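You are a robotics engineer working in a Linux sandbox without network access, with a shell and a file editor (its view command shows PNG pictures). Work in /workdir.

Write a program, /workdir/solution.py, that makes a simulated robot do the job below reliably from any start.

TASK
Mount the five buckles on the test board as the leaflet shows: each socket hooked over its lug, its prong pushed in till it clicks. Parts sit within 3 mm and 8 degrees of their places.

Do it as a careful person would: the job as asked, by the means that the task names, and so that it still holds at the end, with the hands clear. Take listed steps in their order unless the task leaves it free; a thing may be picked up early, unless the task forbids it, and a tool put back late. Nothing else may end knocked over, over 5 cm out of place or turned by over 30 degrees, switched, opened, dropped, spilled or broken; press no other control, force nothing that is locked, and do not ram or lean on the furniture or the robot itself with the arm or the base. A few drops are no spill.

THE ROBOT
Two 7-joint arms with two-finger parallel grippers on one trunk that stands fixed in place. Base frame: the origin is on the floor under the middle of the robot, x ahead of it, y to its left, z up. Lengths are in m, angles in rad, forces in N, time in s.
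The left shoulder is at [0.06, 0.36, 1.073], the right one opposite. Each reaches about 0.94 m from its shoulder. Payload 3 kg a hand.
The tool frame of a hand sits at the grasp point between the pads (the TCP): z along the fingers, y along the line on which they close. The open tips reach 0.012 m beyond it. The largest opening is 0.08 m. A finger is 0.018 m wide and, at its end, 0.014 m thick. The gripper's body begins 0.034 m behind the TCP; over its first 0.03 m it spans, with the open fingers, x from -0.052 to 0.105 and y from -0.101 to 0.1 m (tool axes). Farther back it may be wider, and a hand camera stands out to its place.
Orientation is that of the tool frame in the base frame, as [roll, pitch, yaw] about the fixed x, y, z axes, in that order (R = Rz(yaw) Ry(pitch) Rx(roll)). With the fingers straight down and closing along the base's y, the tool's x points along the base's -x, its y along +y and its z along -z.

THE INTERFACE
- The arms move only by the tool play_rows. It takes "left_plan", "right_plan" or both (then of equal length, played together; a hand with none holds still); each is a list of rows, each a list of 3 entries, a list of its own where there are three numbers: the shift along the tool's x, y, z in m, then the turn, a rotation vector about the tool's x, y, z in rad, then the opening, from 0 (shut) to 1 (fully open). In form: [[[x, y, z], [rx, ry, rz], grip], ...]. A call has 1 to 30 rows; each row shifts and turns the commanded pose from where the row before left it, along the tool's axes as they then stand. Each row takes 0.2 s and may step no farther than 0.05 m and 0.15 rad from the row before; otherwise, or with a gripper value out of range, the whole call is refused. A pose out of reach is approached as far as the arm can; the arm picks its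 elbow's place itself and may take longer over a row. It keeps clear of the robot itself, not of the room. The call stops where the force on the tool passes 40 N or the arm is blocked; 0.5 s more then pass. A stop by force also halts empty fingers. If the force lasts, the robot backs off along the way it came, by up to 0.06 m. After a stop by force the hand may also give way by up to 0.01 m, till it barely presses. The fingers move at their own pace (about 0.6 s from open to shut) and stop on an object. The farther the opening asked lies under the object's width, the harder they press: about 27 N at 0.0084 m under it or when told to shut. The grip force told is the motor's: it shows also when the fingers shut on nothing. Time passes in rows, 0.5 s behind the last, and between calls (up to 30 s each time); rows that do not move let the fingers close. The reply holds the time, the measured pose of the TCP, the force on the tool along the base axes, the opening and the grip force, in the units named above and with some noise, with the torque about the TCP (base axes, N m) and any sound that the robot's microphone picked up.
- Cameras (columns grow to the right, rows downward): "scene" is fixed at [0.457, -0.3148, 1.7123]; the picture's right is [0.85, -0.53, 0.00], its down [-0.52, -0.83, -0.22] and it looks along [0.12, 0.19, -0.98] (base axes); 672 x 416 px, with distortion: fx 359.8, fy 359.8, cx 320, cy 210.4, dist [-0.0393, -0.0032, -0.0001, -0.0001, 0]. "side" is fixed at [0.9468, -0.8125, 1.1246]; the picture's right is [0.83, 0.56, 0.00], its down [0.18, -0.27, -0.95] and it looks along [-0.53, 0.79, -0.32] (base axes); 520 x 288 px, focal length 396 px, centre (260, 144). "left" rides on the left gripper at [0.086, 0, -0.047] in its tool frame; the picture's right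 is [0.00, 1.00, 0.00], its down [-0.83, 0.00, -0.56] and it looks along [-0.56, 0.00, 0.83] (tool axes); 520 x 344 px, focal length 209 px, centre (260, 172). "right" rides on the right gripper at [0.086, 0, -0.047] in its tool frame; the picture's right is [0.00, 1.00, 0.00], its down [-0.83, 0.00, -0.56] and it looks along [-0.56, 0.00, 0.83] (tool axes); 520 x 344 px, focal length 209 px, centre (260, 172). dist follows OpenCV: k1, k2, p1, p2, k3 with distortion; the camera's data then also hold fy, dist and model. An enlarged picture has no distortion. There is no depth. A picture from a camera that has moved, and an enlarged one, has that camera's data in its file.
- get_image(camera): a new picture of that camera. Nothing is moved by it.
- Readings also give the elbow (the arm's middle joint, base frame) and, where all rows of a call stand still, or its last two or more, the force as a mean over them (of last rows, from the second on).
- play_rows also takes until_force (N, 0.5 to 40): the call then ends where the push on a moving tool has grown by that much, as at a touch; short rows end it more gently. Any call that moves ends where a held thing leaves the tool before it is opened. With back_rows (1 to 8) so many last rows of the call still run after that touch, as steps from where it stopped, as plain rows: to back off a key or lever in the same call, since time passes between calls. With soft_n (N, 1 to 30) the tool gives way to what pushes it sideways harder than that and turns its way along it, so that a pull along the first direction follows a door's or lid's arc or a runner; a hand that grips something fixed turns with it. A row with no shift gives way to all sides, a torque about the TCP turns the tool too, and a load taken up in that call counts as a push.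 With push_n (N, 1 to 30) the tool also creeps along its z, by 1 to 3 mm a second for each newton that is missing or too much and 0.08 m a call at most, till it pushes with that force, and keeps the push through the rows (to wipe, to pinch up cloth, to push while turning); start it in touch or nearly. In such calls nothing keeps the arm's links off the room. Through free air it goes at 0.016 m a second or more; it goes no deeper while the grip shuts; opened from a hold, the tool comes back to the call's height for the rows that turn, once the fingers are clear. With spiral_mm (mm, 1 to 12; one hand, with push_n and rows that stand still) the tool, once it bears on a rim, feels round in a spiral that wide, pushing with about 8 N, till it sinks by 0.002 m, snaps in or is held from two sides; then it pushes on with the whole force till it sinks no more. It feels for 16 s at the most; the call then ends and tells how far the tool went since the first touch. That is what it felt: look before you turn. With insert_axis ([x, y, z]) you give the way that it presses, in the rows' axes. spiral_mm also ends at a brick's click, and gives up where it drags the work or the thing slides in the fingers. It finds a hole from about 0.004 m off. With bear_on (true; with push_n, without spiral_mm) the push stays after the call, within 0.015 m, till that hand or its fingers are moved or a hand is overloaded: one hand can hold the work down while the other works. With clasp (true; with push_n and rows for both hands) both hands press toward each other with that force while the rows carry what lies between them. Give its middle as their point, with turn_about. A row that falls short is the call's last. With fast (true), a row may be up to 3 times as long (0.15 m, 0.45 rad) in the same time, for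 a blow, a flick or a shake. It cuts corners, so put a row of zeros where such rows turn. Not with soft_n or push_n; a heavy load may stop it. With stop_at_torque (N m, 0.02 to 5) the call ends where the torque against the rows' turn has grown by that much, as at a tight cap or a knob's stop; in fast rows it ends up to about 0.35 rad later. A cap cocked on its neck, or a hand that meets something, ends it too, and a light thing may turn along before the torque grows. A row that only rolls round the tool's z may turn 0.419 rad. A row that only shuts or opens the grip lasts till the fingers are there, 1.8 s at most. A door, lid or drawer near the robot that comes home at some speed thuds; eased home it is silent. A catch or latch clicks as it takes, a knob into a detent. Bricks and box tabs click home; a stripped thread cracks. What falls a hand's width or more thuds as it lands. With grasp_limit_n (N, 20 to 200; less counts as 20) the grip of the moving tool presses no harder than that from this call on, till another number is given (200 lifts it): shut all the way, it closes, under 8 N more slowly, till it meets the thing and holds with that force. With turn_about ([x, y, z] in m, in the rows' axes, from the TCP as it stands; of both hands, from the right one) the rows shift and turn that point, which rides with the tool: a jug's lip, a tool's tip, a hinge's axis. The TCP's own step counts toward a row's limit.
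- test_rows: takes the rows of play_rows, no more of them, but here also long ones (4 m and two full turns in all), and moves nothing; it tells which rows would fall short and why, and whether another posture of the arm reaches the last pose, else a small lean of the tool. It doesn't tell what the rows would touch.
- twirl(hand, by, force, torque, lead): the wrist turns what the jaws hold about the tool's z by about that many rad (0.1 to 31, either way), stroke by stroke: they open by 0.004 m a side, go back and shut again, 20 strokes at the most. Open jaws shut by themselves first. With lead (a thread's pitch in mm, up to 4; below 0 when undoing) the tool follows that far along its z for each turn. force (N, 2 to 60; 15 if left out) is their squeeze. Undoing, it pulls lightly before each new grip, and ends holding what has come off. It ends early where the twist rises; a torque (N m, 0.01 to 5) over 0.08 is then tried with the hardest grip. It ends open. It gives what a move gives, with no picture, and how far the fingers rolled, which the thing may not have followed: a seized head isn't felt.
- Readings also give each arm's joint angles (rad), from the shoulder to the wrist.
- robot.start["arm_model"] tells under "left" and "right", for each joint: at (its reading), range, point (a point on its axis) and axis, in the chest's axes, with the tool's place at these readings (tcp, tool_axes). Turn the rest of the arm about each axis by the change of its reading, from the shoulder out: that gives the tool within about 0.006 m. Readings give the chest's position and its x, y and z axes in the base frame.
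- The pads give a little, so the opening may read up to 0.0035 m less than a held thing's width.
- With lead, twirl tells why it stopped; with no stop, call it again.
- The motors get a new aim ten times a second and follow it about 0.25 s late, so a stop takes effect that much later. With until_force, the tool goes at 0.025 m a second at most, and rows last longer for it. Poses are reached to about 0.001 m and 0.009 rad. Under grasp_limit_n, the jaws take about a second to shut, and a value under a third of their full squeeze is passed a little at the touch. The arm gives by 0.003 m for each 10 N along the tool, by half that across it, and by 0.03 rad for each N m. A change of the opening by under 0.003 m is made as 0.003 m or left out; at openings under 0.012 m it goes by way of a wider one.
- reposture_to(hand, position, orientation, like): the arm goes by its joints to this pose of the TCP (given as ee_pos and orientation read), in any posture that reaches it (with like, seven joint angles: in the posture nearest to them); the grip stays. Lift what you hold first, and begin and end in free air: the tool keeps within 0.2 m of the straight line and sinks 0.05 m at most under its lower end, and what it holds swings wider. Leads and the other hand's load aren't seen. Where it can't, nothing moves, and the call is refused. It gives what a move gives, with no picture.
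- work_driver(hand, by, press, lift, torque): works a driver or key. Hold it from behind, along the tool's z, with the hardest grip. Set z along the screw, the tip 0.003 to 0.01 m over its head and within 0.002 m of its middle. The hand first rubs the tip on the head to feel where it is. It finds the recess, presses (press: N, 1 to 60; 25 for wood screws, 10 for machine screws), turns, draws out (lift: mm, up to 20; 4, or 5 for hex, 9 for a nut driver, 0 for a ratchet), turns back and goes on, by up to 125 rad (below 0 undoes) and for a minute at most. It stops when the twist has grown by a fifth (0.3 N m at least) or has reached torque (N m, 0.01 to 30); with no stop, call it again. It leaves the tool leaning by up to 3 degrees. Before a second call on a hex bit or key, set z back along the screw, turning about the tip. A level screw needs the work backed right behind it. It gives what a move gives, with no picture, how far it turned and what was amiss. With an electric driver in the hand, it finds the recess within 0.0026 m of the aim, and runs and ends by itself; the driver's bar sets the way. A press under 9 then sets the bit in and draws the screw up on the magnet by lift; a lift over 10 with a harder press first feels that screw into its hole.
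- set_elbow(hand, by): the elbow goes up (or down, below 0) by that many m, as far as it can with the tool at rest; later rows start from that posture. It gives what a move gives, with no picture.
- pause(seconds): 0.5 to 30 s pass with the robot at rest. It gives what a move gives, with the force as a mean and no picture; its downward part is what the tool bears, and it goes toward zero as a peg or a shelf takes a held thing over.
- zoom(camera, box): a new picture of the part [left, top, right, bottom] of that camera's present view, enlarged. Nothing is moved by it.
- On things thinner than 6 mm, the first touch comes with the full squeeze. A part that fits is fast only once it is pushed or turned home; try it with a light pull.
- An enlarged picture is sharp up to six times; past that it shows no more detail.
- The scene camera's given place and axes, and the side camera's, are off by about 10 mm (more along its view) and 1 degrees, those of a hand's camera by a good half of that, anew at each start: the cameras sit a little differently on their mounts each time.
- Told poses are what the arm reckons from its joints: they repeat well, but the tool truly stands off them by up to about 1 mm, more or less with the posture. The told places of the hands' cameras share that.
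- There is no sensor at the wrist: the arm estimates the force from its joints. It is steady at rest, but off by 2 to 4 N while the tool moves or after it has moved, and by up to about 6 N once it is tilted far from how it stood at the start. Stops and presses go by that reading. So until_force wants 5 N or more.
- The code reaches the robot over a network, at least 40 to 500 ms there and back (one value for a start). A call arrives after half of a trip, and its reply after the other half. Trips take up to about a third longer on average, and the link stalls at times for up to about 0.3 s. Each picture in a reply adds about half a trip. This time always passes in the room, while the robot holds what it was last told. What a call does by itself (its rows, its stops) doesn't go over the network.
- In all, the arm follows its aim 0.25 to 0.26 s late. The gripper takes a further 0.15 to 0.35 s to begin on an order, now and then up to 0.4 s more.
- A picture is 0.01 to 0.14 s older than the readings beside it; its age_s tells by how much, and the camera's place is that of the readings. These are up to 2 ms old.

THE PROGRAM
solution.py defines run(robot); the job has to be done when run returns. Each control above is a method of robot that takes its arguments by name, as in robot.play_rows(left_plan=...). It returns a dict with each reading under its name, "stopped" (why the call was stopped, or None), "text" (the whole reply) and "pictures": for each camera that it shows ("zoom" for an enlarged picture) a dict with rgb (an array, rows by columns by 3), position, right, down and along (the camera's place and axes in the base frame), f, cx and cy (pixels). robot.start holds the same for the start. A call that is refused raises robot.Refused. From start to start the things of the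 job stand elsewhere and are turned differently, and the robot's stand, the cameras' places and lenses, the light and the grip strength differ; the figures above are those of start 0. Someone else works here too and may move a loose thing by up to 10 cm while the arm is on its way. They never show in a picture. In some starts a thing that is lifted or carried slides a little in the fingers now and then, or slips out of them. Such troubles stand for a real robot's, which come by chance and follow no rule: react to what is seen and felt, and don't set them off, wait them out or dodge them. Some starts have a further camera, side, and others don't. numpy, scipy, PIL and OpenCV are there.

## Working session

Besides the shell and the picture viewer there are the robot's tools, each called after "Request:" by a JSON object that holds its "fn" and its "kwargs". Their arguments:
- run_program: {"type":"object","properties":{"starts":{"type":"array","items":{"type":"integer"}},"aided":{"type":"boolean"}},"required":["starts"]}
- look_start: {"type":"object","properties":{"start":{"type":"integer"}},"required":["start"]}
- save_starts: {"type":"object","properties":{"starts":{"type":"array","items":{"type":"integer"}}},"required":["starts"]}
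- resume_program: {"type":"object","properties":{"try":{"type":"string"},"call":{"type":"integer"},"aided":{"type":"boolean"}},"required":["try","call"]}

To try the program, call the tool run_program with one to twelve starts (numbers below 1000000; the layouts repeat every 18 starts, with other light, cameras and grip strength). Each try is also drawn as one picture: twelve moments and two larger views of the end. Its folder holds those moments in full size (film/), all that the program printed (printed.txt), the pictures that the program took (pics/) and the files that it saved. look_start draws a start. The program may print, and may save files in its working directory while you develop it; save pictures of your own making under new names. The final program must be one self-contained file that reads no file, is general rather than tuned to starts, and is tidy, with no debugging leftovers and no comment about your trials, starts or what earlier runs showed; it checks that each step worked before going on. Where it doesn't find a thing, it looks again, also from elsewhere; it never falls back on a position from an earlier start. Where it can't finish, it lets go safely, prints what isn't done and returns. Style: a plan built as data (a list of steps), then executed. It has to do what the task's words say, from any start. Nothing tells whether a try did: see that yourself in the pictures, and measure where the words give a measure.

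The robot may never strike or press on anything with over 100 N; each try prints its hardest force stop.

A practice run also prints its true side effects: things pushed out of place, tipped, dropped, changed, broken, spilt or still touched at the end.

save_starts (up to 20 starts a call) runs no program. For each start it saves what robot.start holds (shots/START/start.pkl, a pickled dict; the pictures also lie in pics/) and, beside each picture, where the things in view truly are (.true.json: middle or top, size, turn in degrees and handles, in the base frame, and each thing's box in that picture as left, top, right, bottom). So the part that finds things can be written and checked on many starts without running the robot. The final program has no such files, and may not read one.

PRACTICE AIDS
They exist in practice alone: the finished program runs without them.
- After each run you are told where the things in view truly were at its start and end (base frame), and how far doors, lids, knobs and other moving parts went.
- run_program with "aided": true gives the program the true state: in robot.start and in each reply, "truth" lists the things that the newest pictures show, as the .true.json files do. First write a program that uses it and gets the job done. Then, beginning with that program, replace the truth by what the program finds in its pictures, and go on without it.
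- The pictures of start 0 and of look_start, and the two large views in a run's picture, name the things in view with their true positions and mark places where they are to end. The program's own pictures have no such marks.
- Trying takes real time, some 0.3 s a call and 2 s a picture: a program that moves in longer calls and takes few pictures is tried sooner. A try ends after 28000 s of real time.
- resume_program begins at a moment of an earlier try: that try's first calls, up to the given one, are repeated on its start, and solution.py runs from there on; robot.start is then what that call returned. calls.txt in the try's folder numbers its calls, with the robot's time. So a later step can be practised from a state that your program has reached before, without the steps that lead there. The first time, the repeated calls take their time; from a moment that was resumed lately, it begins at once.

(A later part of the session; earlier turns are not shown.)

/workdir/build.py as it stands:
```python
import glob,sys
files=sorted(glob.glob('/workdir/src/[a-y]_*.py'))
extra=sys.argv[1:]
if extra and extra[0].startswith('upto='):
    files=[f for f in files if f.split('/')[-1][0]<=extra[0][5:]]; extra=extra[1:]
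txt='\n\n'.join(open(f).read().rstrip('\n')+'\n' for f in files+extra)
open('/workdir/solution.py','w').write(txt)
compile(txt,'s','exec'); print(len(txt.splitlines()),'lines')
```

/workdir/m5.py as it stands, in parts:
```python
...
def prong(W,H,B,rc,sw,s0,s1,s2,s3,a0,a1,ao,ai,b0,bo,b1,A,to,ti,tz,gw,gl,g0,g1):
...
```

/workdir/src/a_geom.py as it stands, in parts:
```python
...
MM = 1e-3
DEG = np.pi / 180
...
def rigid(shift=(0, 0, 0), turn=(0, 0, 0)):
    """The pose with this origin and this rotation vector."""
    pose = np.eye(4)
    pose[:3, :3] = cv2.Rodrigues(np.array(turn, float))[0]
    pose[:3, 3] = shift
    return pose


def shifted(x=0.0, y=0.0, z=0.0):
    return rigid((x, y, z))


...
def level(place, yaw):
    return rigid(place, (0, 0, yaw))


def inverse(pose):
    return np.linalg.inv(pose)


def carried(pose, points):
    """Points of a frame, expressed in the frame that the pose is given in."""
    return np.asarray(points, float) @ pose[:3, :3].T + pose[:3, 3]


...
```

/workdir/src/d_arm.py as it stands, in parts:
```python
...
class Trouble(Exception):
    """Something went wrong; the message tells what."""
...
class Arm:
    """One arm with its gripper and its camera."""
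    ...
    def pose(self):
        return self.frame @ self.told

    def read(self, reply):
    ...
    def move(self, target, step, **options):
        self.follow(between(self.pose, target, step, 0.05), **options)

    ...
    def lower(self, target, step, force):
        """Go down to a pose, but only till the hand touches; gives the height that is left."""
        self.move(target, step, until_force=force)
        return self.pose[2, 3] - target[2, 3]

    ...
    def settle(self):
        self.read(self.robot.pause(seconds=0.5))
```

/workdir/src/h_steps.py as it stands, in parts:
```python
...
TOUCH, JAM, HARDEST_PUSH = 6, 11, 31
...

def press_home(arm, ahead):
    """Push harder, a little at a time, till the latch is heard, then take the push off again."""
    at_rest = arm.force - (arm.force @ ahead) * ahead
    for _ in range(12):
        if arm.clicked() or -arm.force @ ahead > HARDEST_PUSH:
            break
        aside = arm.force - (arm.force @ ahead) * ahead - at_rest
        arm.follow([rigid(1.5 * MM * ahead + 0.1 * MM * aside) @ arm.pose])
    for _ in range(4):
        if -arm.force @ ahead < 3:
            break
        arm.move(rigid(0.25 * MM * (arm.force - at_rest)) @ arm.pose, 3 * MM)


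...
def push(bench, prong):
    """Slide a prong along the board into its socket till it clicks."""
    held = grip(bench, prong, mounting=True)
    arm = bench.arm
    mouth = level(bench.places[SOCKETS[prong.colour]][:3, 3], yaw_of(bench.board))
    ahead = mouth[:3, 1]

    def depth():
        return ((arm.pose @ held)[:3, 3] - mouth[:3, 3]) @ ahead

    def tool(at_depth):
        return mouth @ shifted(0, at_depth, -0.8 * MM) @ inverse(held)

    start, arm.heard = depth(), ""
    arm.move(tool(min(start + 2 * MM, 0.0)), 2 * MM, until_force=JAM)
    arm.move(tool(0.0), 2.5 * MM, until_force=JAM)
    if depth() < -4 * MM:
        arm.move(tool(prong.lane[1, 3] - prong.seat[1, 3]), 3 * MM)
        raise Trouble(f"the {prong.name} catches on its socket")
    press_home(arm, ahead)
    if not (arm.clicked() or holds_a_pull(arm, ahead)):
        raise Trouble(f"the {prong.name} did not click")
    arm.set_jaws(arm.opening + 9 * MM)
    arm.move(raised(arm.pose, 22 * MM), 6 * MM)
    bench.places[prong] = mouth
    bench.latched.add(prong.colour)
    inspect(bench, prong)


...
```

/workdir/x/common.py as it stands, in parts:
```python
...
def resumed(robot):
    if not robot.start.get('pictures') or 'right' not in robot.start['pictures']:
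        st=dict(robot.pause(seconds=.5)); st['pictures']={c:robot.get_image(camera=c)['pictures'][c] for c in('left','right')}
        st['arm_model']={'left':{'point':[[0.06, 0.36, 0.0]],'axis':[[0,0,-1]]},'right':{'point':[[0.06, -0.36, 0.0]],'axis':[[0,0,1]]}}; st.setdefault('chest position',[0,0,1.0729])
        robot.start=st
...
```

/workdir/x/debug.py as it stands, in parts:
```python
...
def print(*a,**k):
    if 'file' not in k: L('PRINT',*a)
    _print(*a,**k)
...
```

```bash
cd /workdir && cat > x/catch.py <<'E'
def run(robot):
    resumed(robot)
    side='left' if robot.start['left_opening']<.06 and robot.start['left_gripper_force']>5 else 'right'
    arm=Arm(robot,side); arm.jaws=0
    board=level((.5154,.3037,.7365),-.2*DEG) if side=='left' else level((.6504,-.0784,.7354),-45*DEG)
    def rep(): print(carried(inverse(board),arm.pose[:3,3])*1e3,arm.force@board[:3,:3],arm.stopped and arm.stopped[:50],arm.heard)
    rep(); start=arm.pose; n=0
    def snap(tag):
        p=robot.zoom(camera=side,box=[160,120,360,252])['pictures']['zoom']; cv2.imwrite('z_%s.png'%tag,np.asarray(p['rgb'])[...,::-1])
    snap('0')
    for d in range(20,49,2):
        arm.move(rigid(board[:3,1]*d*MM-[0,0,.8*MM*d/45])@start,2.5*MM,until_force=20); rep()
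        if d in(24,30): snap(str(d))
        if arm.stopped or abs(arm.force@board[:3,1])>18: break
    snap('end')
E
python3 build.py x/common.py x/catch.py
```

```text
1544 lines
```

Request:
{"fn": "resume_program", "kwargs": {"try": "024_start17", "call": 250}}

```text
start 17: the program ran to its end; ended at 462 s after 22 calls; force stops 0; side effects: prong green is still touched; picture: runs/025_start17/film.png
truly, at the start (base frame, m): buckle socket middle [0.276, 0.139, 0.726], turned 23.0 degrees; buckle socket middle [0.369, 0.166, 0.726], turned 8.0 degrees; buckle socket middle [0.294, 0.347, 0.726], turned -6.0 degrees; buckle socket middle [0.474, 0.14, 0.726], turned 20.0 degrees; buckle socket middle [0.303, 0.282, 0.727], turned -1.0 degrees; buckle prong middle [0.722, 0.171, 0.726], turned -1.0 degrees; buckle prong middle [0.577, 0.142, 0.726], turned 14.0 degrees; buckle prong middle [0.773, 0.159, 0.726], turned -3.0 degrees; buckle prong middle [0.784, 0.372, 0.726], turned -15.0 degrees; buckle prong middle [0.757, 0.258, 0.727], turned -17.0 degrees; light switch rocker middle [0.4, 0.684, 1.193], turned to 7.0 degrees (shut -7.0, open 7.0); leaflet middle [0.561, 0.563, 0.853], turned 3.0 degrees; test board middle [0.515, 0.305, 0.736], turned 0.0 degrees; door lever middle [0.039, 0.722, 1.021], turned to -0.0 degrees (shut 0.0, open 40.0)
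truly, at the end (base frame, m): buckle socket middle [0.387, 0.349, 0.742], turned 0.0 degrees; buckle socket middle [0.439, 0.347, 0.742], turned 0.0 degrees; buckle socket middle [0.497, 0.346, 0.742], turned 1.0 degrees; buckle socket middle [0.56, 0.343, 0.742], turned 0.0 degrees; buckle socket middle [0.631, 0.34, 0.743], turned 0.0 degrees; buckle prong middle [0.722, 0.171, 0.726], turned -1.0 degrees; buckle prong middle [0.577, 0.142, 0.726], turned 14.0 degrees; buckle prong middle [0.498, 0.326, 0.742], turned 1.0 degrees; buckle prong middle [0.784, 0.372, 0.726], turned -15.0 degrees; buckle prong middle [0.757, 0.258, 0.727], turned -17.0 degrees; test board middle [0.515, 0.305, 0.736], turned 0.0 degrees; leaflet middle [0.561, 0.563, 0.853], turned 3.0 degrees; bearing block middle [0.855, 0.215, 0.743], turned 14.0 degrees; tumbler barrel middle [0.885, 0.3, 0.769], turned 180.0 degrees; bearing block middle [0.855, 0.15, 0.743], turned 6.0 degrees; bearing block middle [0.915, 0.215, 0.743], turned -4.0 degrees
truly, parts that move: light switch rocker turns from -7 (shut) to 7 (open) degrees: 7 at the start, 7 to 7 on the way, 7 at the end; door lever turns from 0 (shut) to 40 (open) degrees: -0 at the start, -0 to -0 on the way, -0 at the end
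[-17.958 -40.663  15.9  ] [-0.304  1.099  0.   ] None 
[-18.027 -20.963  15.7  ] [-0.993 -1.903  2.8  ] None 
[-17.634 -18.962  15.9  ] [-0.69  -3.002  3.7  ] None 
[-17.742 -16.562  15.8  ] [ 0.411 -3.099  5.2  ] None 
[-17.849 -14.562  15.8  ] [ 2.109 -2.593  4.   ] None 
[-18.056 -12.763  15.7  ] [ 1.508 -2.195  4.3  ] None 
[-18.16  -11.363  15.8  ] [ 1.214 -4.096  6.7  ] None 
[-17.971  -8.463  15.9  ] [-1.492 -2.405 11.   ] None 
[-17.773  -7.662  15.7  ] [ 1.715 -4.294 10.1  ] None 
[-17.286  -3.96   15.9  ] [ 0.016 -4.7   10.2  ] None 
[-17.591  -2.661  16.   ] [ 0.521 -5.898 13.1  ] None 
[-17.796  -1.262  16.   ] [ 0.625 -7.198 13.9  ] None 
[-17.905   1.338  15.7  ] [ 0.723 -6.498 12.5  ] None 
[-17.91    2.937  15.7  ] [ 0.426 -7.499 14.9  ] None 
[-18.116   4.437  15.7  ] [-2.766 -9.71  19.5  ] None 
[-17.826   7.338  15.7  ] [ -2.164 -10.308  19.6  ] None
```

Request:
{"fn": "resume_program", "kwargs": {"try": "024_start17", "call": 361}}

```text
start 17: the program ran to its end; ended at 650 s after 20 calls; force stops 0; side effects: prong red is still touched; picture: runs/026_start17/film.png
truly, at the start (base frame, m): buckle socket middle [0.276, 0.139, 0.726], turned 23.0 degrees; buckle socket middle [0.369, 0.166, 0.726], turned 8.0 degrees; buckle socket middle [0.294, 0.347, 0.726], turned -6.0 degrees; buckle socket middle [0.474, 0.14, 0.726], turned 20.0 degrees; buckle socket middle [0.303, 0.282, 0.727], turned -1.0 degrees; buckle prong middle [0.722, 0.171, 0.726], turned -1.0 degrees; buckle prong middle [0.577, 0.142, 0.726], turned 14.0 degrees; buckle prong middle [0.773, 0.159, 0.726], turned -3.0 degrees; buckle prong middle [0.784, 0.372, 0.726], turned -15.0 degrees; buckle prong middle [0.757, 0.258, 0.727], turned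 -17.0 degrees; light switch rocker middle [0.4, 0.684, 1.193], turned to 7.0 degrees (shut -7.0, open 7.0); leaflet middle [0.561, 0.563, 0.853], turned 3.0 degrees; test board middle [0.515, 0.305, 0.736], turned 0.0 degrees; door lever middle [0.039, 0.722, 1.021], turned to -0.0 degrees (shut 0.0, open 40.0)
truly, at the end (base frame, m): buckle socket middle [0.387, 0.35, 0.742], turned 0.0 degrees; buckle socket middle [0.439, 0.347, 0.742], turned 0.0 degrees; buckle socket middle [0.497, 0.346, 0.742], turned 0.0 degrees; buckle socket middle [0.56, 0.343, 0.742], turned 0.0 degrees; buckle socket middle [0.631, 0.34, 0.743], turned 0.0 degrees; buckle prong middle [0.387, 0.33, 0.742], turned 0.0 degrees; buckle prong middle [0.439, 0.329, 0.742], turned 0.0 degrees; buckle prong middle [0.497, 0.327, 0.742], turned 0.0 degrees; buckle prong middle [0.784, 0.372, 0.726], turned -15.0 degrees; buckle prong middle [0.757, 0.258, 0.727], turned -17.0 degrees; test board middle [0.515, 0.305, 0.736], turned 0.0 degrees; leaflet middle [0.561, 0.563, 0.853], turned 3.0 degrees
truly, parts that move: light switch rocker turns from -7 (shut) to 7 (open) degrees: 7 at the start, 7 to 7 on the way, 7 at the end; door lever turns from 0 (shut) to 40 (open) degrees: -0 at the start, -0 to -0 on the way, -0 at the end
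[-128.705  -27.449   16.5  ] [0.299 0.301 1.6  ] None 
[-129.073   -8.051   16.8  ] [ 0.9    0.003 -0.6  ] None 
[-128.281   -5.548   16.5  ] [ 0.106 -1.7    2.6  ] None 
[-128.688   -3.749   16.6  ] [ 0.21  -2.999  3.7  ] None 
[-128.398   -0.748   16.5  ] [-2.685 -4.209 11.6  ] None 
[-128.2     -0.348   16.5  ] [ 0.01 -3.    7.3 ] None 
[-128.61     2.551   16.6  ] [ 2.414 -4.092 10.   ] None 
[-128.915    4.15    16.6  ] [ 1.413 -3.795  9.2  ] None 
[-129.222    6.049   16.6  ] [ 2.32  -5.792 11.7  ] None 
[-128.529    8.151   16.5  ] [-2.571 -8.309 18.6  ] None 
[-128.433    9.152   16.5  ] [-2.467 -9.509 23.   ] None 
[-128.345   12.752   16.   ] [ -0.262 -11.001  22.2  ] None 
[-128.047   13.353   16.1  ] [  0.452 -14.799  21.   ] None 
[-128.148   13.653   16.   ] [  1.873 -20.794  18.3  ] None
```

```bash
cd /workdir && cat > x/catch.py <<'E'
def run(robot):
    resumed(robot)
    side='left' if robot.start['left_opening']<.06 and robot.start['left_gripper_force']>5 else 'right'
    arm=Arm(robot,side); arm.jaws=0
    board=level((.5154,.3037,.7365),-.2*DEG) if side=='left' else level((.6504,-.0784,.7354),-45*DEG)
    def rep(): print(carried(inverse(board),arm.pose[:3,3])*1e3,arm.force@board[:3,:3],arm.stopped and arm.stopped[:250],arm.heard)
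    rep(); start=arm.pose
    D=48 if arm.opening>.03 else 41.5
    def to(d,z=-.8): return rigid(board[:3,1]*d*MM+[0,0,z*MM])@start
    for k in range(3):
        arm.move(to(2),2*MM,until_force=JAM); rep()
        arm.move(to(D-3),2.5*MM,until_force=JAM); rep()
        arm.settle(); rep()
        arm.move(to(0,0),3*MM); rep()
        arm.move(to(0,2),3*MM); arm.lower(to(0,-1),1*MM,TOUCH); rep(); print()
E
python3 build.py x/common.py x/catch.py
```

```text
1544 lines
```

Request:
{"fn": "resume_program", "kwargs": {"try": "024_start17", "call": 250}}

```text
start 17: the program ran to its end; ended at 482 s after 21 calls; force stops 0; side effects: prong green is still touched; picture: runs/027_start17/film.png
truly, at the start (base frame, m): buckle socket middle [0.276, 0.139, 0.726], turned 23.0 degrees; buckle socket middle [0.369, 0.166, 0.726], turned 8.0 degrees; buckle socket middle [0.294, 0.347, 0.726], turned -6.0 degrees; buckle socket middle [0.474, 0.14, 0.726], turned 20.0 degrees; buckle socket middle [0.303, 0.282, 0.727], turned -1.0 degrees; buckle prong middle [0.722, 0.171, 0.726], turned -1.0 degrees; buckle prong middle [0.577, 0.142, 0.726], turned 14.0 degrees; buckle prong middle [0.773, 0.159, 0.726], turned -3.0 degrees; buckle prong middle [0.784, 0.372, 0.726], turned -15.0 degrees; buckle prong middle [0.757, 0.258, 0.727], turned -17.0 degrees; light switch rocker middle [0.4, 0.684, 1.193], turned to 7.0 degrees (shut -7.0, open 7.0); leaflet middle [0.561, 0.563, 0.853], turned 3.0 degrees; test board middle [0.515, 0.305, 0.736], turned 0.0 degrees; door lever middle [0.039, 0.722, 1.021], turned to -0.0 degrees (shut 0.0, open 40.0)
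truly, at the end (base frame, m): buckle socket middle [0.387, 0.349, 0.742], turned 0.0 degrees; buckle socket middle [0.439, 0.347, 0.742], turned 0.0 degrees; buckle socket middle [0.497, 0.345, 0.742], turned 3.0 degrees; buckle socket middle [0.56, 0.343, 0.742], turned 0.0 degrees; buckle socket middle [0.631, 0.34, 0.743], turned 0.0 degrees; buckle prong middle [0.722, 0.171, 0.726], turned -1.0 degrees; buckle prong middle [0.577, 0.142, 0.726], turned 14.0 degrees; buckle prong middle [0.497, 0.277, 0.742], turned 0.0 degrees; buckle prong middle [0.784, 0.372, 0.726], turned -15.0 degrees; buckle prong middle [0.757, 0.258, 0.727], turned -17.0 degrees; test board middle [0.515, 0.305, 0.736], turned 0.0 degrees; leaflet middle [0.561, 0.563, 0.853], turned 3.0 degrees; bearing block middle [0.855, 0.215, 0.743], turned 14.0 degrees; bearing block middle [0.855, 0.15, 0.743], turned 6.0 degrees; tumbler barrel middle [0.885, 0.3, 0.769], turned 180.0 degrees; bearing block middle [0.915, 0.215, 0.743], turned -4.0 degrees
truly, parts that move: light switch rocker turns from -7 (shut) to 7 (open) degrees: 7 at the start, 7 to 7 on the way, 7 at the end; door lever turns from 0 (shut) to 40 (open) degrees: -0 at the start, -0 to -0 on the way, -0 at the end
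[-17.958 -40.663  15.9  ] [-0.403  0.999  0.   ] None 
[-17.364 -38.961  15.7  ] [ 0.502 -0.698  2.4  ] None 
[-18.017   4.937  15.9  ] [ 1.308 -2.295  3.1  ] None 
[-18.118   5.037  15.9  ] [ 1.606 -1.794  2.8  ] None 
[-17.855 -41.663  16.1  ] [1.187 3.804 3.3  ] None 
[-16.958 -40.659  15.9  ] [1.198 0.604 2.3  ] None 

[-17.162 -39.66   15.9  ] [ 1.105 -1.396  4.5  ] None 
[-18.412   3.336  16.   ] [-0.083 -4.9    9.6  ] None 
[-18.412   3.536  16.   ] [ 0.014 -4.1    9.4  ] None 
[-17.469 -37.561  15.5  ] [0.885 4.403 6.4  ] None 
[-18.055 -41.463  15.8  ] [-0.603  0.898  4.8  ] None 

[-17.463 -39.361  15.8  ] [-1.095 -1.504  5.9  ] None 
[-17.513   3.639  15.6  ] [ 0.314 -3.999  7.3  ] None 
[-17.614   3.839  15.6  ] [ 0.312 -3.499  7.6  ] None 
[-16.867 -38.259  15.4  ] [-0.312  3.499  8.8  ] None 
[-18.156 -41.164  15.4  ] [0.898 0.603 3.7  ] None
```

Request:
{"fn": "resume_program", "kwargs": {"try": "024_start17", "call": 361}}

```text
start 17: the program ran to its end; ended at 664 s after 21 calls; force stops 0; side effects: prong red is still touched; picture: runs/028_start17/film.png
truly, at the start (base frame, m): buckle socket middle [0.276, 0.139, 0.726], turned 23.0 degrees; buckle socket middle [0.369, 0.166, 0.726], turned 8.0 degrees; buckle socket middle [0.294, 0.347, 0.726], turned -6.0 degrees; buckle socket middle [0.474, 0.14, 0.726], turned 20.0 degrees; buckle socket middle [0.303, 0.282, 0.727], turned -1.0 degrees; buckle prong middle [0.722, 0.171, 0.726], turned -1.0 degrees; buckle prong middle [0.577, 0.142, 0.726], turned 14.0 degrees; buckle prong middle [0.773, 0.159, 0.726], turned -3.0 degrees; buckle prong middle [0.784, 0.372, 0.726], turned -15.0 degrees; buckle prong middle [0.757, 0.258, 0.727], turned -17.0 degrees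; light switch rocker middle [0.4, 0.684, 1.193], turned to 7.0 degrees (shut -7.0, open 7.0); leaflet middle [0.561, 0.563, 0.853], turned 3.0 degrees; test board middle [0.515, 0.305, 0.736], turned 0.0 degrees; door lever middle [0.039, 0.722, 1.021], turned to -0.0 degrees (shut 0.0, open 40.0)
truly, at the end (base frame, m): buckle socket middle [0.387, 0.349, 0.742], turned 1.0 degrees; buckle socket middle [0.439, 0.347, 0.742], turned 0.0 degrees; buckle socket middle [0.497, 0.346, 0.742], turned 0.0 degrees; buckle socket middle [0.56, 0.343, 0.742], turned 0.0 degrees; buckle socket middle [0.631, 0.34, 0.743], turned 0.0 degrees; buckle prong middle [0.387, 0.289, 0.742], turned 0.0 degrees; buckle prong middle [0.439, 0.329, 0.742], turned 0.0 degrees; buckle prong middle [0.497, 0.327, 0.742], turned 0.0 degrees; buckle prong middle [0.784, 0.372, 0.726], turned -15.0 degrees; buckle prong middle [0.757, 0.258, 0.727], turned -17.0 degrees; test board middle [0.515, 0.305, 0.736], turned 0.0 degrees; leaflet middle [0.561, 0.563, 0.853], turned 3.0 degrees
truly, parts that move: light switch rocker turns from -7 (shut) to 7 (open) degrees: 7 at the start, 7 to 7 on the way, 7 at the end; door lever turns from 0 (shut) to 40 (open) degrees: -0 at the start, -0 to -0 on the way, -0 at the end
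[-128.705  -27.449   16.5  ] [0.299 0.301 1.6  ] None 
[-128.41   -26.148   16.4  ] [ 0.803 -0.897  3.5  ] None 
[-129.092   -2.651   16.5  ] [-0.002  0.5    3.7  ] stopped in row 11 (left hand): the force on the tool changed by as much as was asked; the commanded pose now lies on the row's line, as far along as the tool got 
[-129.092   -2.651   16.5  ] [ 0.401 -0.299  6.8  ] None 
[-128.207  -26.848   16.4  ] [0.489 3.202 3.2  ] None 
[-128.304  -27.848   16.7  ] [-0.104  1.1    2.9  ] None 

[-128.208  -26.448   16.6  ] [ 1.407 -1.995  4.   ] None 
[-128.56   -11.749   16.5  ] [-0.603  0.898  4.3  ] stopped in row 8 (left hand): the force on the tool changed by as much as was asked; the commanded pose now lies on the row's line, as far along as the tool got 
[-128.56   -11.749   16.5  ] [0.397 1.001 8.8  ] None 
[-128.61   -25.949   16.5  ] [-0.017  4.9    8.3  ] None 
[-129.104  -27.751   16.3  ] [0.398 0.501 2.1  ] None 

[-128.411  -25.748   16.5  ] [-1.592 -2.306  6.9  ] None 
[-128.321    5.652   16.4  ] [1.792 2.306 5.8  ] stopped in row 15 (left hand): the force on the tool changed by as much as was asked; the commanded pose now lies on the row's line, as far along as the tool got 
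[-128.32     5.552   16.4  ] [ 1.892  2.207 10.5  ] None 
[-128.412  -25.548   16.2  ] [-1.72   5.594  9.5  ] None 
[-129.104  -27.751   16.2  ] [ 1.803 -0.894  2.4  ] None
```

```bash
cd /workdir && cat > x/catch.py <<'E'
def run(robot):
    resumed(robot)
    side='left' if robot.start['left_opening']<.06 and robot.start['left_gripper_force']>5 else 'right'
    arm=Arm(robot,side); arm.jaws=0
    board=level((.5154,.3037,.7365),-.2*DEG) if side=='left' else level((.6504,-.0784,.7354),-45*DEG)
    def rep(t): print(t,(carried(inverse(board),arm.pose[:3,3])*1e3).round(1),(arm.force@board[:3,:3]).round(1),bool(arm.stopped),arm.heard)
    rep('start'); start=arm.pose
    D=48 if arm.opening>.03 else 41.5
    def to(d,z=-.8,x=0): return rigid(board[:3,1]*d*MM+board[:3,0]*x*MM+[0,0,z*MM])@start
    for z,x in [(0,0),(0,0),(.3,0),(.3,0),(.6,0),(.6,0),(1,0),(1.5,0),(.3,1),(.3,-1),(.3,2),(.3,-2)]:
        arm.move(to(2,z,x),2*MM,until_force=JAM)
        arm.move(to(D-5,z,x),2.5*MM,until_force=JAM); rep((z,x))
        arm.move(to(0,z,x),3*MM)
        arm.move(to(0,3),3*MM); arm.move(to(0,.3),1*MM)
E
python3 build.py x/common.py x/catch.py
```

```text
1543 lines
```

Request:
{"fn": "resume_program", "kwargs": {"try": "024_start17", "call": 361}}

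```text
start 17: the program ran to its end; ended at 757 s after 63 calls; force stops 0; side effects: prong red is still touched; picture: runs/029_start17/film.png
truly, at the start (base frame, m): buckle socket middle [0.276, 0.139, 0.726], turned 23.0 degrees; buckle socket middle [0.369, 0.166, 0.726], turned 8.0 degrees; buckle socket middle [0.294, 0.347, 0.726], turned -6.0 degrees; buckle socket middle [0.474, 0.14, 0.726], turned 20.0 degrees; buckle socket middle [0.303, 0.282, 0.727], turned -1.0 degrees; buckle prong middle [0.722, 0.171, 0.726], turned -1.0 degrees; buckle prong middle [0.577, 0.142, 0.726], turned 14.0 degrees; buckle prong middle [0.773, 0.159, 0.726], turned -3.0 degrees; buckle prong middle [0.784, 0.372, 0.726], turned -15.0 degrees; buckle prong middle [0.757, 0.258, 0.727], turned -17.0 degrees; light switch rocker middle [0.4, 0.684, 1.193], turned to 7.0 degrees (shut -7.0, open 7.0); leaflet middle [0.561, 0.563, 0.853], turned 3.0 degrees; test board middle [0.515, 0.305, 0.736], turned 0.0 degrees; door lever middle [0.039, 0.722, 1.021], turned to -0.0 degrees (shut 0.0, open 40.0)
truly, at the end (base frame, m): buckle socket middle [0.386, 0.348, 0.742], turned -3.0 degrees; buckle socket middle [0.439, 0.347, 0.742], turned 0.0 degrees; buckle socket middle [0.497, 0.346, 0.742], turned 0.0 degrees; buckle socket middle [0.56, 0.343, 0.742], turned 0.0 degrees; buckle socket middle [0.631, 0.34, 0.743], turned 0.0 degrees; buckle prong middle [0.386, 0.29, 0.742], turned 0.0 degrees; buckle prong middle [0.439, 0.329, 0.742], turned 0.0 degrees; buckle prong middle [0.497, 0.327, 0.742], turned 0.0 degrees; buckle prong middle [0.784, 0.372, 0.726], turned -15.0 degrees; buckle prong middle [0.757, 0.258, 0.727], turned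 -17.0 degrees; test board middle [0.515, 0.305, 0.736], turned 0.0 degrees; leaflet middle [0.561, 0.563, 0.853], turned 3.0 degrees
truly, parts that move: light switch rocker turns from -7 (shut) to 7 (open) degrees: 7 at the start, 7 to 7 on the way, 7 at the end; door lever turns from 0 (shut) to 40 (open) degrees: -0 at the start, -0 to -0 on the way, -0 at the end
start [-128.7  -27.4   16.5] [0.3 0.3 1.6] False 
(0, 0) [-129.4    7.9   17. ] [ 0.3 -0.5 -0.8] False 
(0, 0) [-128.9  -11.3   16.7] [ 0.  -0.6 -0.2] True 
(0.3, 0) [-128.3    8.3   17. ] [ 0.6 -0.7  0.1] False 
(0.3, 0) [-128.2    9.2   16.8] [ 1.1 -0.6 -1.1] False 
(0.6, 0) [-128.7    8.5   17.9] [-0.4 -0.7 -0.2] False 
(0.6, 0) [-129.     8.4   16.8] [-0.4 -0.5 -1.5] False 
(1, 0) [-129.3    9.7   17.6] [-0.6 -0.9 -1.9] False 
(1.5, 0) [-128.3    9.3   18. ] [-0.1  0.1 -1.7] False 
(0.3, 1) [-127.9    8.6   16.9] [-0.7 -0.  -1.3] False 
(0.3, -1) [-128.3    8.8   17.4] [-0.3 -0.5 -0.7] False 
(0.3, 2) [-126.8    8.3   17.1] [-0.5 -0.  -1.3] False 
(0.3, -2) [-130.9    8.1   16.9] [-0.1 -0.  -0.6] False
```

Request:
{"fn": "resume_program", "kwargs": {"try": "024_start17", "call": 250}}

```text
start 17: the program ran to its end; ended at 583 s after 63 calls; force stops 0; side effects: prong green is still touched; picture: runs/030_start17/film.png
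truly, at the start (base frame, m): buckle socket middle [0.276, 0.139, 0.726], turned 23.0 degrees; buckle socket middle [0.369, 0.166, 0.726], turned 8.0 degrees; buckle socket middle [0.294, 0.347, 0.726], turned -6.0 degrees; buckle socket middle [0.474, 0.14, 0.726], turned 20.0 degrees; buckle socket middle [0.303, 0.282, 0.727], turned -1.0 degrees; buckle prong middle [0.722, 0.171, 0.726], turned -1.0 degrees; buckle prong middle [0.577, 0.142, 0.726], turned 14.0 degrees; buckle prong middle [0.773, 0.159, 0.726], turned -3.0 degrees; buckle prong middle [0.784, 0.372, 0.726], turned -15.0 degrees; buckle prong middle [0.757, 0.258, 0.727], turned -17.0 degrees; light switch rocker middle [0.4, 0.684, 1.193], turned to 7.0 degrees (shut -7.0, open 7.0); leaflet middle [0.561, 0.563, 0.853], turned 3.0 degrees; test board middle [0.515, 0.305, 0.736], turned 0.0 degrees; door lever middle [0.039, 0.722, 1.021], turned to -0.0 degrees (shut 0.0, open 40.0)
truly, at the end (base frame, m): buckle socket middle [0.387, 0.349, 0.742], turned 0.0 degrees; buckle socket middle [0.439, 0.347, 0.742], turned 0.0 degrees; buckle socket middle [0.496, 0.345, 0.742], turned 0.0 degrees; buckle socket middle [0.56, 0.343, 0.742], turned 0.0 degrees; buckle socket middle [0.631, 0.34, 0.743], turned 0.0 degrees; buckle prong middle [0.722, 0.171, 0.726], turned -1.0 degrees; buckle prong middle [0.577, 0.142, 0.726], turned 14.0 degrees; buckle prong middle [0.498, 0.278, 0.743], turned 0.0 degrees; buckle prong middle [0.784, 0.372, 0.726], turned -15.0 degrees; buckle prong middle [0.757, 0.258, 0.727], turned -17.0 degrees; test board middle [0.515, 0.305, 0.736], turned 0.0 degrees; leaflet middle [0.561, 0.563, 0.853], turned 3.0 degrees; bearing block middle [0.855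, 0.215, 0.743], turned 14.0 degrees; bearing block middle [0.855, 0.15, 0.743], turned 6.0 degrees; tumbler barrel middle [0.885, 0.3, 0.769], turned 180.0 degrees; bearing block middle [0.915, 0.215, 0.743], turned -4.0 degrees
truly, parts that move: light switch rocker turns from -7 (shut) to 7 (open) degrees: 7 at the start, 7 to 7 on the way, 7 at the end; door lever turns from 0 (shut) to 40 (open) degrees: -0 at the start, -0 to -0 on the way, -0 at the end
start [-18.  -40.7  15.9] [-0.3  1.1  0. ] False 
(0, 0) [-18.5   2.3  16. ] [ 0.8 -0.9 -0.2] False 
(0, 0) [-17.3   3.3  16.1] [ 0.1 -1.1 -1.8] False 
(0.3, 0) [-18.6   1.7  15.9] [0.5 0.  0.3] False 
(0.3, 0) [-18.6   2.   16.3] [ 0.4 -0.4 -0.5] False 
(0.6, 0) [-17.7   2.   16.1] [ 0.4 -1.9 -0.9] False 
(0.6, 0) [-18.1   1.9  15.9] [ 0.6 -0.6  0.2] False 
(1, 0) [-17.6   2.1  16.1] [-0.5 -2.3 -1.3] False 
(1.5, 0) [-18.    2.1  17. ] [ 0.2 -0.9 -0.8] False 
(0.3, 1) [-17.2   2.2  15.8] [ 0.5 -1.  -0.9] False 
(0.3, -1) [-18.9   1.2  15.8] [ 0.4 -1.1 -0.9] False 
(0.3, 2) [-16.6   1.9  15.8] [-3.7 -2.6 -0.1] False 
(0.3, -2) [-19.2   1.9  16.3] [ 0.1 -1.4 -0.5] False
```

```bash
cd /workdir && python3 - <<'E'
p='src/h_steps.py'; s=open(p).read()
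s=s.replace('''    """Slide a prong along the board into its socket till it clicks."""''','''    """Bring a prong, just clear of the board, into its socket and press till it clicks."""''')
s=s.replace("mouth @ shifted(0, at_depth, -0.8 * MM) @ inverse(held)","mouth @ shifted(0, at_depth, 0.5 * MM) @ inverse(held)")
old=s[s.index('    start, arm.heard = depth(), ""'):s.index('    press_home(arm, ahead)\n    if not')]
new='''    arm.heard = ""
    arm.move(tool(min(depth() + 2 * MM, 0.0)), 2 * MM, until_force=JAM)
    while (before := depth()) < -4 * MM:
        arm.move(tool(0.0), 2.5 * MM, until_force=JAM)
        if depth() < min(before + 2 * MM, -4 * MM):
            arm.move(tool(prong.lane[1, 3] - prong.seat[1, 3]), 3 * MM)
            raise Trouble(f"the {prong.name} catches on its socket")
'''
s=s.replace(old,new)
open(p,'w').write(s)
E
sed -n '/^def push/,/^def inspect/p' src/h_steps.py; python3 build.py x/debug.py
```

```text
def push(bench, prong):
    """Bring a prong, just clear of the board, into its socket and press till it clicks."""
    held = grip(bench, prong, mounting=True)
    arm = bench.arm
    mouth = level(bench.places[SOCKETS[prong.colour]][:3, 3], yaw_of(bench.board))
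    ahead = mouth[:3, 1]

    def depth():
        return ((arm.pose @ held)[:3, 3] - mouth[:3, 3]) @ ahead

    def tool(at_depth):
        return mouth @ shifted(0, at_depth, 0.5 * MM) @ inverse(held)

    arm.heard = ""
    arm.move(tool(min(depth() + 2 * MM, 0.0)), 2 * MM, until_force=JAM)
    while (before := depth()) < -4 * MM:
        arm.move(tool(0.0), 2.5 * MM, until_force=JAM)
        if depth() < min(before + 2 * MM, -4 * MM):
            arm.move(tool(prong.lane[1, 3] - prong.seat[1, 3]), 3 * MM)
            raise Trouble(f"the {prong.name} catches on its socket")
    press_home(arm, ahead)
    if not (arm.clicked() or holds_a_pull(arm, ahead)):
        raise Trouble(f"the {prong.name} did not click")
    arm.set_jaws(arm.opening + 9 * MM)
    arm.move(raised(arm.pose, 22 * MM), 6 * MM)
    bench.places[prong] = mouth
    bench.latched.add(prong.colour)
    inspect(bench, prong)


def inspect(bench, prong):
1593 lines
```

Request:
{"fn": "run_program", "kwargs": {"starts": [20,22,24,25,26,28]}}

```text
start 20: the program ran to its end; ended at 510 s after 364 calls; force stops 0; side effects: none; picture: runs/031_start20/film.png
truly, at the start (base frame, m): buckle socket middle [0.284, -0.096, 0.726], turned -30.0 degrees; buckle socket middle [0.36, -0.178, 0.726], turned -62.0 degrees; buckle socket middle [0.477, 0.065, 0.726], turned -25.0 degrees; buckle socket middle [0.433, -0.243, 0.726], turned -75.0 degrees; buckle socket middle [0.423, -0.01, 0.727], turned -31.0 degrees; buckle prong middle [0.546, -0.364, 0.726], turned -54.0 degrees; buckle prong middle [0.525, -0.278, 0.726], turned -52.0 degrees; buckle prong middle [0.626, -0.396, 0.726], turned -6.0 degrees; buckle prong middle [0.812, -0.279, 0.726], turned -23.0 degrees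; buckle prong middle [0.743, -0.331, 0.727], turned -61.0 degrees; light switch rocker middle [0.766, 0.2, 1.193], turned to 7.0 degrees (shut -7.0, open 7.0); leaflet middle [0.753, 0.045, 0.853], turned -49.0 degrees; door lever middle [0.538, 0.483, 1.021], turned to -0.0 degrees (shut 0.0, open 40.0); test board middle [0.58, -0.148, 0.736], turned -45.0 degrees
truly, at the end (base frame, m): buckle socket middle [0.52, -0.027, 0.742], turned -46.0 degrees; buckle socket middle [0.556, -0.065, 0.742], turned -45.0 degrees; buckle socket middle [0.595, -0.106, 0.742], turned -46.0 degrees; buckle socket middle [0.639, -0.153, 0.742], turned -45.0 degrees; buckle socket middle [0.687, -0.205, 0.743], turned -45.0 degrees; buckle prong middle [0.506, -0.04, 0.742], turned -46.0 degrees; buckle prong middle [0.542, -0.078, 0.742], turned -45.0 degrees; buckle prong middle [0.582, -0.119, 0.742], turned -46.0 degrees; buckle prong middle [0.626, -0.167, 0.742], turned -45.0 degrees; buckle prong middle [0.673, -0.218, 0.743], turned -45.0 degrees; door lever middle [0.538, 0.483, 1.021], turned to -0.0 degrees (shut 0.0, open 40.0); door middle [0.334, 0.687, 0.999], turned to 0.0 degrees (shut 0.0, open 100.0); light switch rocker middle [0.766, 0.2, 1.193], turned to 7.0 degrees (shut -7.0, open 7.0)
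truly, parts that move: light switch rocker turns from -7 (shut) to 7 (open) degrees: 7 at the start, 7 to 7 on the way, 7 at the end; door lever turns from 0 (shut) to 40 (open) degrees: -0 at the start, -0 to -0 on the way, -0 at the end; door turns from 0 (shut) to 100 (open) degrees: 0 at the start, 0 to 0 on the way, 0 at the end
red prong, lay it before its socket: the right arm was stopped on its way

start 22: the program ran to its end; ended at 569 s after 372 calls; force stops 1, the hardest at 40 N; side effects: none; picture: runs/031_start22/film.png
truly, at the start (base frame, m): buckle socket middle [0.433, 0.064, 0.726], turned -36.0 degrees; buckle socket middle [0.443, -0.035, 0.726], turned -52.0 degrees; buckle socket middle [0.527, 0.208, 0.726], turned -36.0 degrees; buckle socket middle [0.521, -0.07, 0.726], turned -30.0 degrees; buckle socket middle [0.474, 0.143, 0.727], turned -19.0 degrees; buckle prong middle [0.638, -0.246, 0.726], turned -64.0 degrees; buckle prong middle [0.557, -0.134, 0.726], turned -31.0 degrees; buckle prong middle [0.743, -0.237, 0.726], turned -8.0 degrees; buckle prong middle [0.866, -0.093, 0.726], turned -62.0 degrees; buckle prong middle [0.812, -0.165, 0.727], turned -36.0 degrees; bearing block middle [0.781, -0.357, 0.743], turned -39.0 degrees; bearing block middle [0.827, -0.311, 0.743], turned -31.0 degrees; leaflet middle [0.814, 0.204, 0.853], turned -44.0 degrees; test board middle [0.651, -0.007, 0.736], turned -45.0 degrees; tumbler barrel middle [0.909, -0.272, 0.769], turned 135.0 degrees; bearing block middle [0.824, -0.4, 0.743], turned -54.0 degrees
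truly, at the end (base frame, m): buckle socket middle [0.591, 0.114, 0.742], turned -45.0 degrees; buckle socket middle [0.627, 0.076, 0.742], turned -45.0 degrees; buckle socket middle [0.666, 0.035, 0.742], turned -45.0 degrees; buckle socket middle [0.71, -0.012, 0.742], turned -45.0 degrees; buckle socket middle [0.758, -0.064, 0.743], turned -45.0 degrees; buckle prong middle [0.578, 0.101, 0.742], turned -45.0 degrees; buckle prong middle [0.613, 0.063, 0.742], turned -45.0 degrees; buckle prong middle [0.653, 0.022, 0.742], turned -45.0 degrees; buckle prong middle [0.696, -0.025, 0.742], turned -45.0 degrees; buckle prong middle [0.745, -0.077, 0.743], turned -45.0 degrees; door lever middle [0.609, 0.625, 1.021], turned to -0.0 degrees (shut 0.0, open 40.0)
truly, parts that move: door lever turns from 0 (shut) to 40 (open) degrees: -0 at the start, -0 to -0 on the way, -0 at the end
black socket, hook it over its lug: the black socket did not come up

start 24: the program ran to its end; ended at 459 s after 336 calls; force stops 0; side effects: none; picture: runs/031_start24/film.png
truly, at the start (base frame, m): buckle socket middle [0.308, -0.125, 0.726], turned -51.0 degrees; buckle socket middle [0.385, -0.164, 0.726], turned -65.0 degrees; buckle socket middle [0.491, 0.04, 0.726], turned -59.0 degrees; buckle socket middle [0.437, -0.242, 0.726], turned -67.0 degrees; buckle socket middle [0.411, 0.002, 0.727], turned -75.0 degrees; buckle prong middle [0.532, -0.343, 0.726], turned -34.0 degrees; buckle prong middle [0.51, -0.278, 0.726], turned -36.0 degrees; buckle prong middle [0.608, -0.384, 0.726], turned -34.0 degrees; buckle prong middle [0.768, -0.257, 0.726], turned -40.0 degrees; buckle prong middle [0.713, -0.34, 0.727], turned -41.0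 degrees; leaflet middle [0.749, 0.05, 0.853], turned -41.0 degrees; test board middle [0.58, -0.148, 0.736], turned -45.0 degrees; bearing block middle [0.711, -0.499, 0.743], turned -39.0 degrees; bearing block middle [0.757, -0.453, 0.743], turned -31.0 degrees; bearing block middle [0.753, -0.541, 0.743], turned -54.0 degrees; tumbler barrel middle [0.838, -0.414, 0.769], turned 135.0 degrees
truly, at the end (base frame, m): buckle socket middle [0.52, -0.027, 0.742], turned -45.0 degrees; buckle socket middle [0.556, -0.065, 0.742], turned -45.0 degrees; buckle socket middle [0.595, -0.107, 0.742], turned -45.0 degrees; buckle socket middle [0.639, -0.153, 0.742], turned -45.0 degrees; buckle socket middle [0.688, -0.206, 0.743], turned -45.0 degrees; buckle prong middle [0.507, -0.04, 0.742], turned -45.0 degrees; buckle prong middle [0.542, -0.078, 0.742], turned -45.0 degrees; buckle prong middle [0.582, -0.12, 0.742], turned -45.0 degrees; buckle prong middle [0.625, -0.166, 0.742], turned -45.0 degrees; buckle prong middle [0.674, -0.219, 0.743], turned -45.0 degrees; door lever middle [0.538, 0.483, 1.021], turned to -0.0 degrees (shut 0.0, open 40.0); door middle [0.334, 0.687, 0.999], turned to 0.0 degrees (shut 0.0, open 100.0)
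truly, parts that move: door lever turns from 0 (shut) to 40 (open) degrees: -0 at the start, -0 to -0 on the way, -0 at the end; door turns from 0 (shut) to 100 (open) degrees: 0 at the start, 0 to 0 on the way, 0 at the end

start 25: the program ran to its end; ended at 581 s after 455 calls; force stops 0; side effects: none; picture: runs/031_start25/film.png
truly, at the start (base frame, m): buckle socket middle [0.362, 0.038, 0.726], turned -18.0 degrees; buckle socket middle [0.411, -0.083, 0.726], turned -77.0 degrees; buckle socket middle [0.493, 0.173, 0.726], turned -32.0 degrees; buckle socket middle [0.483, -0.152, 0.726], turned -56.0 degrees; buckle socket middle [0.442, 0.118, 0.727], turned -42.0 degrees; buckle prong middle [0.595, -0.226, 0.726], turned -77.0 degrees; buckle prong middle [0.547, -0.18, 0.726], turned -29.0 degrees; buckle prong middle [0.634, -0.301, 0.726], turned -55.0 degrees; buckle prong middle [0.831, -0.214, 0.726], turned -25.0 degrees; buckle prong middle [0.759, -0.256, 0.727], turned -52.0 degrees; leaflet middle [0.744, 0.148, 0.853], turned -41.0 degrees; bearing block middle [0.746, -0.392, 0.743], turned -39.0 degrees; bearing block middle [0.792, -0.346, 0.743], turned -31.0 degrees; test board middle [0.615, -0.042, 0.736], turned -45.0 degrees; bearing block middle [0.788, -0.435, 0.743], turned -54.0 degrees; light switch rocker middle [0.802, 0.307, 1.193], turned to 7.0 degrees (shut -7.0, open 7.0)
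truly, at the end (base frame, m): buckle socket middle [0.556, 0.079, 0.742], turned -45.0 degrees; buckle socket middle [0.592, 0.041, 0.742], turned -45.0 degrees; buckle socket middle [0.493, 0.173, 0.726], turned -32.0 degrees; buckle socket middle [0.674, -0.047, 0.742], turned -45.0 degrees; buckle socket middle [0.723, -0.099, 0.743], turned -45.0 degrees; buckle prong middle [0.543, 0.066, 0.742], turned -45.0 degrees; buckle prong middle [0.578, 0.027, 0.742], turned -45.0 degrees; buckle prong middle [0.634, -0.301, 0.726], turned -55.0 degrees; buckle prong middle [0.66, -0.06, 0.742], turned -45.0 degrees; buckle prong middle [0.709, -0.112, 0.743], turned -45.0 degrees; door lever middle [0.573, 0.589, 1.021], turned to -0.0 degrees (shut 0.0, open 40.0); light switch rocker middle [0.802, 0.307, 1.193], turned to 7.0 degrees (shut -7.0, open 7.0)
truly, parts that move: light switch rocker turns from -7 (shut) to 7 (open) degrees: 7 at the start, 7 to 7 on the way, 7 at the end; door lever turns from 0 (shut) to 40 (open) degrees: -0 at the start, -0 to -0 on the way, -0 at the end
green socket, lay it where the jaws have room: the green socket cannot be got at
green socket, lay it where the jaws have room: the green socket cannot be got at
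green socket, lay it where the jaws have room: the green socket cannot be got at
green socket, lay it where the jaws have room: the green socket cannot be got at
green socket, lay it where the jaws have room: the green socket cannot be got at
yellow prong, lay it before its socket: the jaws missed the yellow prong
Not done: green socket, lay it where the jaws have room.
Not done: green socket, hook it over its lug.
Not done: green prong, lay it before its socket.
Not done: green prong, push it in till it clicks.
Not done: green prong, see that its buckle still holds.

start 26: the program ran to its end; ended at 540 s after 342 calls; force stops 0; side effects: none; picture: runs/031_start26/film.png
truly, at the start (base frame, m): buckle socket middle [0.329, -0.008, 0.726], turned -14.0 degrees; buckle socket middle [0.418, -0.087, 0.726], turned -53.0 degrees; buckle socket middle [0.483, 0.161, 0.726], turned -22.0 degrees; buckle socket middle [0.416, -0.171, 0.726], turned -57.0 degrees; buckle socket middle [0.408, 0.062, 0.727], turned -60.0 degrees; buckle prong middle [0.611, -0.314, 0.726], turned -57.0 degrees; buckle prong middle [0.507, -0.202, 0.726], turned -23.0 degrees; buckle prong middle [0.672, -0.346, 0.726], turned -45.0 degrees; buckle prong middle [0.825, -0.205, 0.726], turned -30.0 degrees; buckle prong middle [0.757, -0.283, 0.727], turned -63.0 degrees; leaflet middle [0.75, 0.114, 0.853], turned -41.0 degrees; light switch rocker middle [0.766, 0.271, 1.193], turned to 7.0 degrees (shut -7.0, open 7.0); test board middle [0.58, -0.078, 0.736], turned -45.0 degrees; door lever middle [0.538, 0.554, 1.021], turned to -0.0 degrees (shut 0.0, open 40.0); bearing block middle [0.711, -0.428, 0.743], turned -39.0 degrees; bearing block middle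 [0.757, -0.382, 0.743], turned -31.0 degrees
truly, at the end (base frame, m): buckle socket middle [0.52, 0.044, 0.742], turned -46.0 degrees; buckle socket middle [0.556, 0.006, 0.742], turned -45.0 degrees; buckle socket middle [0.595, -0.036, 0.742], turned -45.0 degrees; buckle socket middle [0.638, -0.082, 0.742], turned -45.0 degrees; buckle socket middle [0.687, -0.135, 0.743], turned -45.0 degrees; buckle prong middle [0.506, 0.031, 0.742], turned -46.0 degrees; buckle prong middle [0.543, -0.007, 0.742], turned -45.0 degrees; buckle prong middle [0.582, -0.049, 0.742], turned -45.0 degrees; buckle prong middle [0.625, -0.096, 0.742], turned -45.0 degrees; buckle prong middle [0.674, -0.148, 0.743], turned -45.0 degrees; door lever middle [0.538, 0.554, 1.021], turned to -0.0 degrees (shut 0.0, open 40.0); light switch rocker middle [0.766, 0.271, 1.193], turned to 7.0 degrees (shut -7.0, open 7.0); door middle [0.334, 0.758, 0.999], turned to 0.0 degrees (shut 0.0, open 100.0)
truly, parts that move: light switch rocker turns from -7 (shut) to 7 (open) degrees: 7 at the start, 7 to 7 on the way, 7 at the end; door lever turns from 0 (shut) to 40 (open) degrees: -0 at the start, -0 to -0 on the way, -0 at the end; door turns from 0 (shut) to 100 (open) degrees: 0 at the start, 0 to 0 on the way, 0 at the end

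start 28: the program ran to its end; ended at 559 s after 368 calls; force stops 0; side effects: none; picture: runs/031_start28/film.png
truly, at the start (base frame, m): buckle socket middle [0.397, 0.097, 0.726], turned -35.0 degrees; buckle socket middle [0.416, -0.036, 0.726], turned -44.0 degrees; buckle socket middle [0.591, 0.264, 0.726], turned -5.0 degrees; buckle socket middle [0.499, -0.091, 0.726], turned -33.0 degrees; buckle socket middle [0.478, 0.127, 0.727], turned -43.0 degrees; buckle prong middle [0.631, -0.198, 0.726], turned -54.0 degrees; buckle prong middle [0.553, -0.162, 0.726], turned -24.0 degrees; buckle prong middle [0.669, -0.254, 0.726], turned -29.0 degrees; buckle prong middle [0.883, -0.121, 0.726], turned -38.0 degrees; buckle prong middle [0.811, -0.21, 0.727], turned -54.0 degrees; door lever middle [0.609, 0.625, 1.021], turned to -0.0 degrees (shut 0.0, open 40.0); bearing block middle [0.781, -0.357, 0.743], turned -39.0 degrees; bearing block middle [0.827, -0.311, 0.743], turned -31.0 degrees; bearing block middle [0.824, -0.4, 0.743], turned -54.0 degrees; bearing block middle [0.87, -0.354, 0.743], turned -49.0 degrees; tumbler barrel middle [0.909, -0.272, 0.769], turned 135.0 degrees
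truly, at the end (base frame, m): buckle socket middle [0.59, 0.115, 0.742], turned -44.0 degrees; buckle socket middle [0.626, 0.077, 0.742], turned -45.0 degrees; buckle socket middle [0.666, 0.035, 0.742], turned -45.0 degrees; buckle socket middle [0.709, -0.012, 0.742], turned -46.0 degrees; buckle socket middle [0.758, -0.064, 0.743], turned -45.0 degrees; buckle prong middle [0.577, 0.102, 0.742], turned -44.0 degrees; buckle prong middle [0.613, 0.064, 0.742], turned -45.0 degrees; buckle prong middle [0.653, 0.022, 0.742], turned -45.0 degrees; buckle prong middle [0.696, -0.025, 0.742], turned -46.0 degrees; buckle prong middle [0.745, -0.077, 0.743], turned -45.0 degrees; door lever middle [0.609, 0.625, 1.021], turned to -0.0 degrees (shut 0.0, open 40.0)
truly, parts that move: door lever turns from 0 (shut) to 40 (open) degrees: -0 at the start, -0 to -0 on the way, -0 at the end
```

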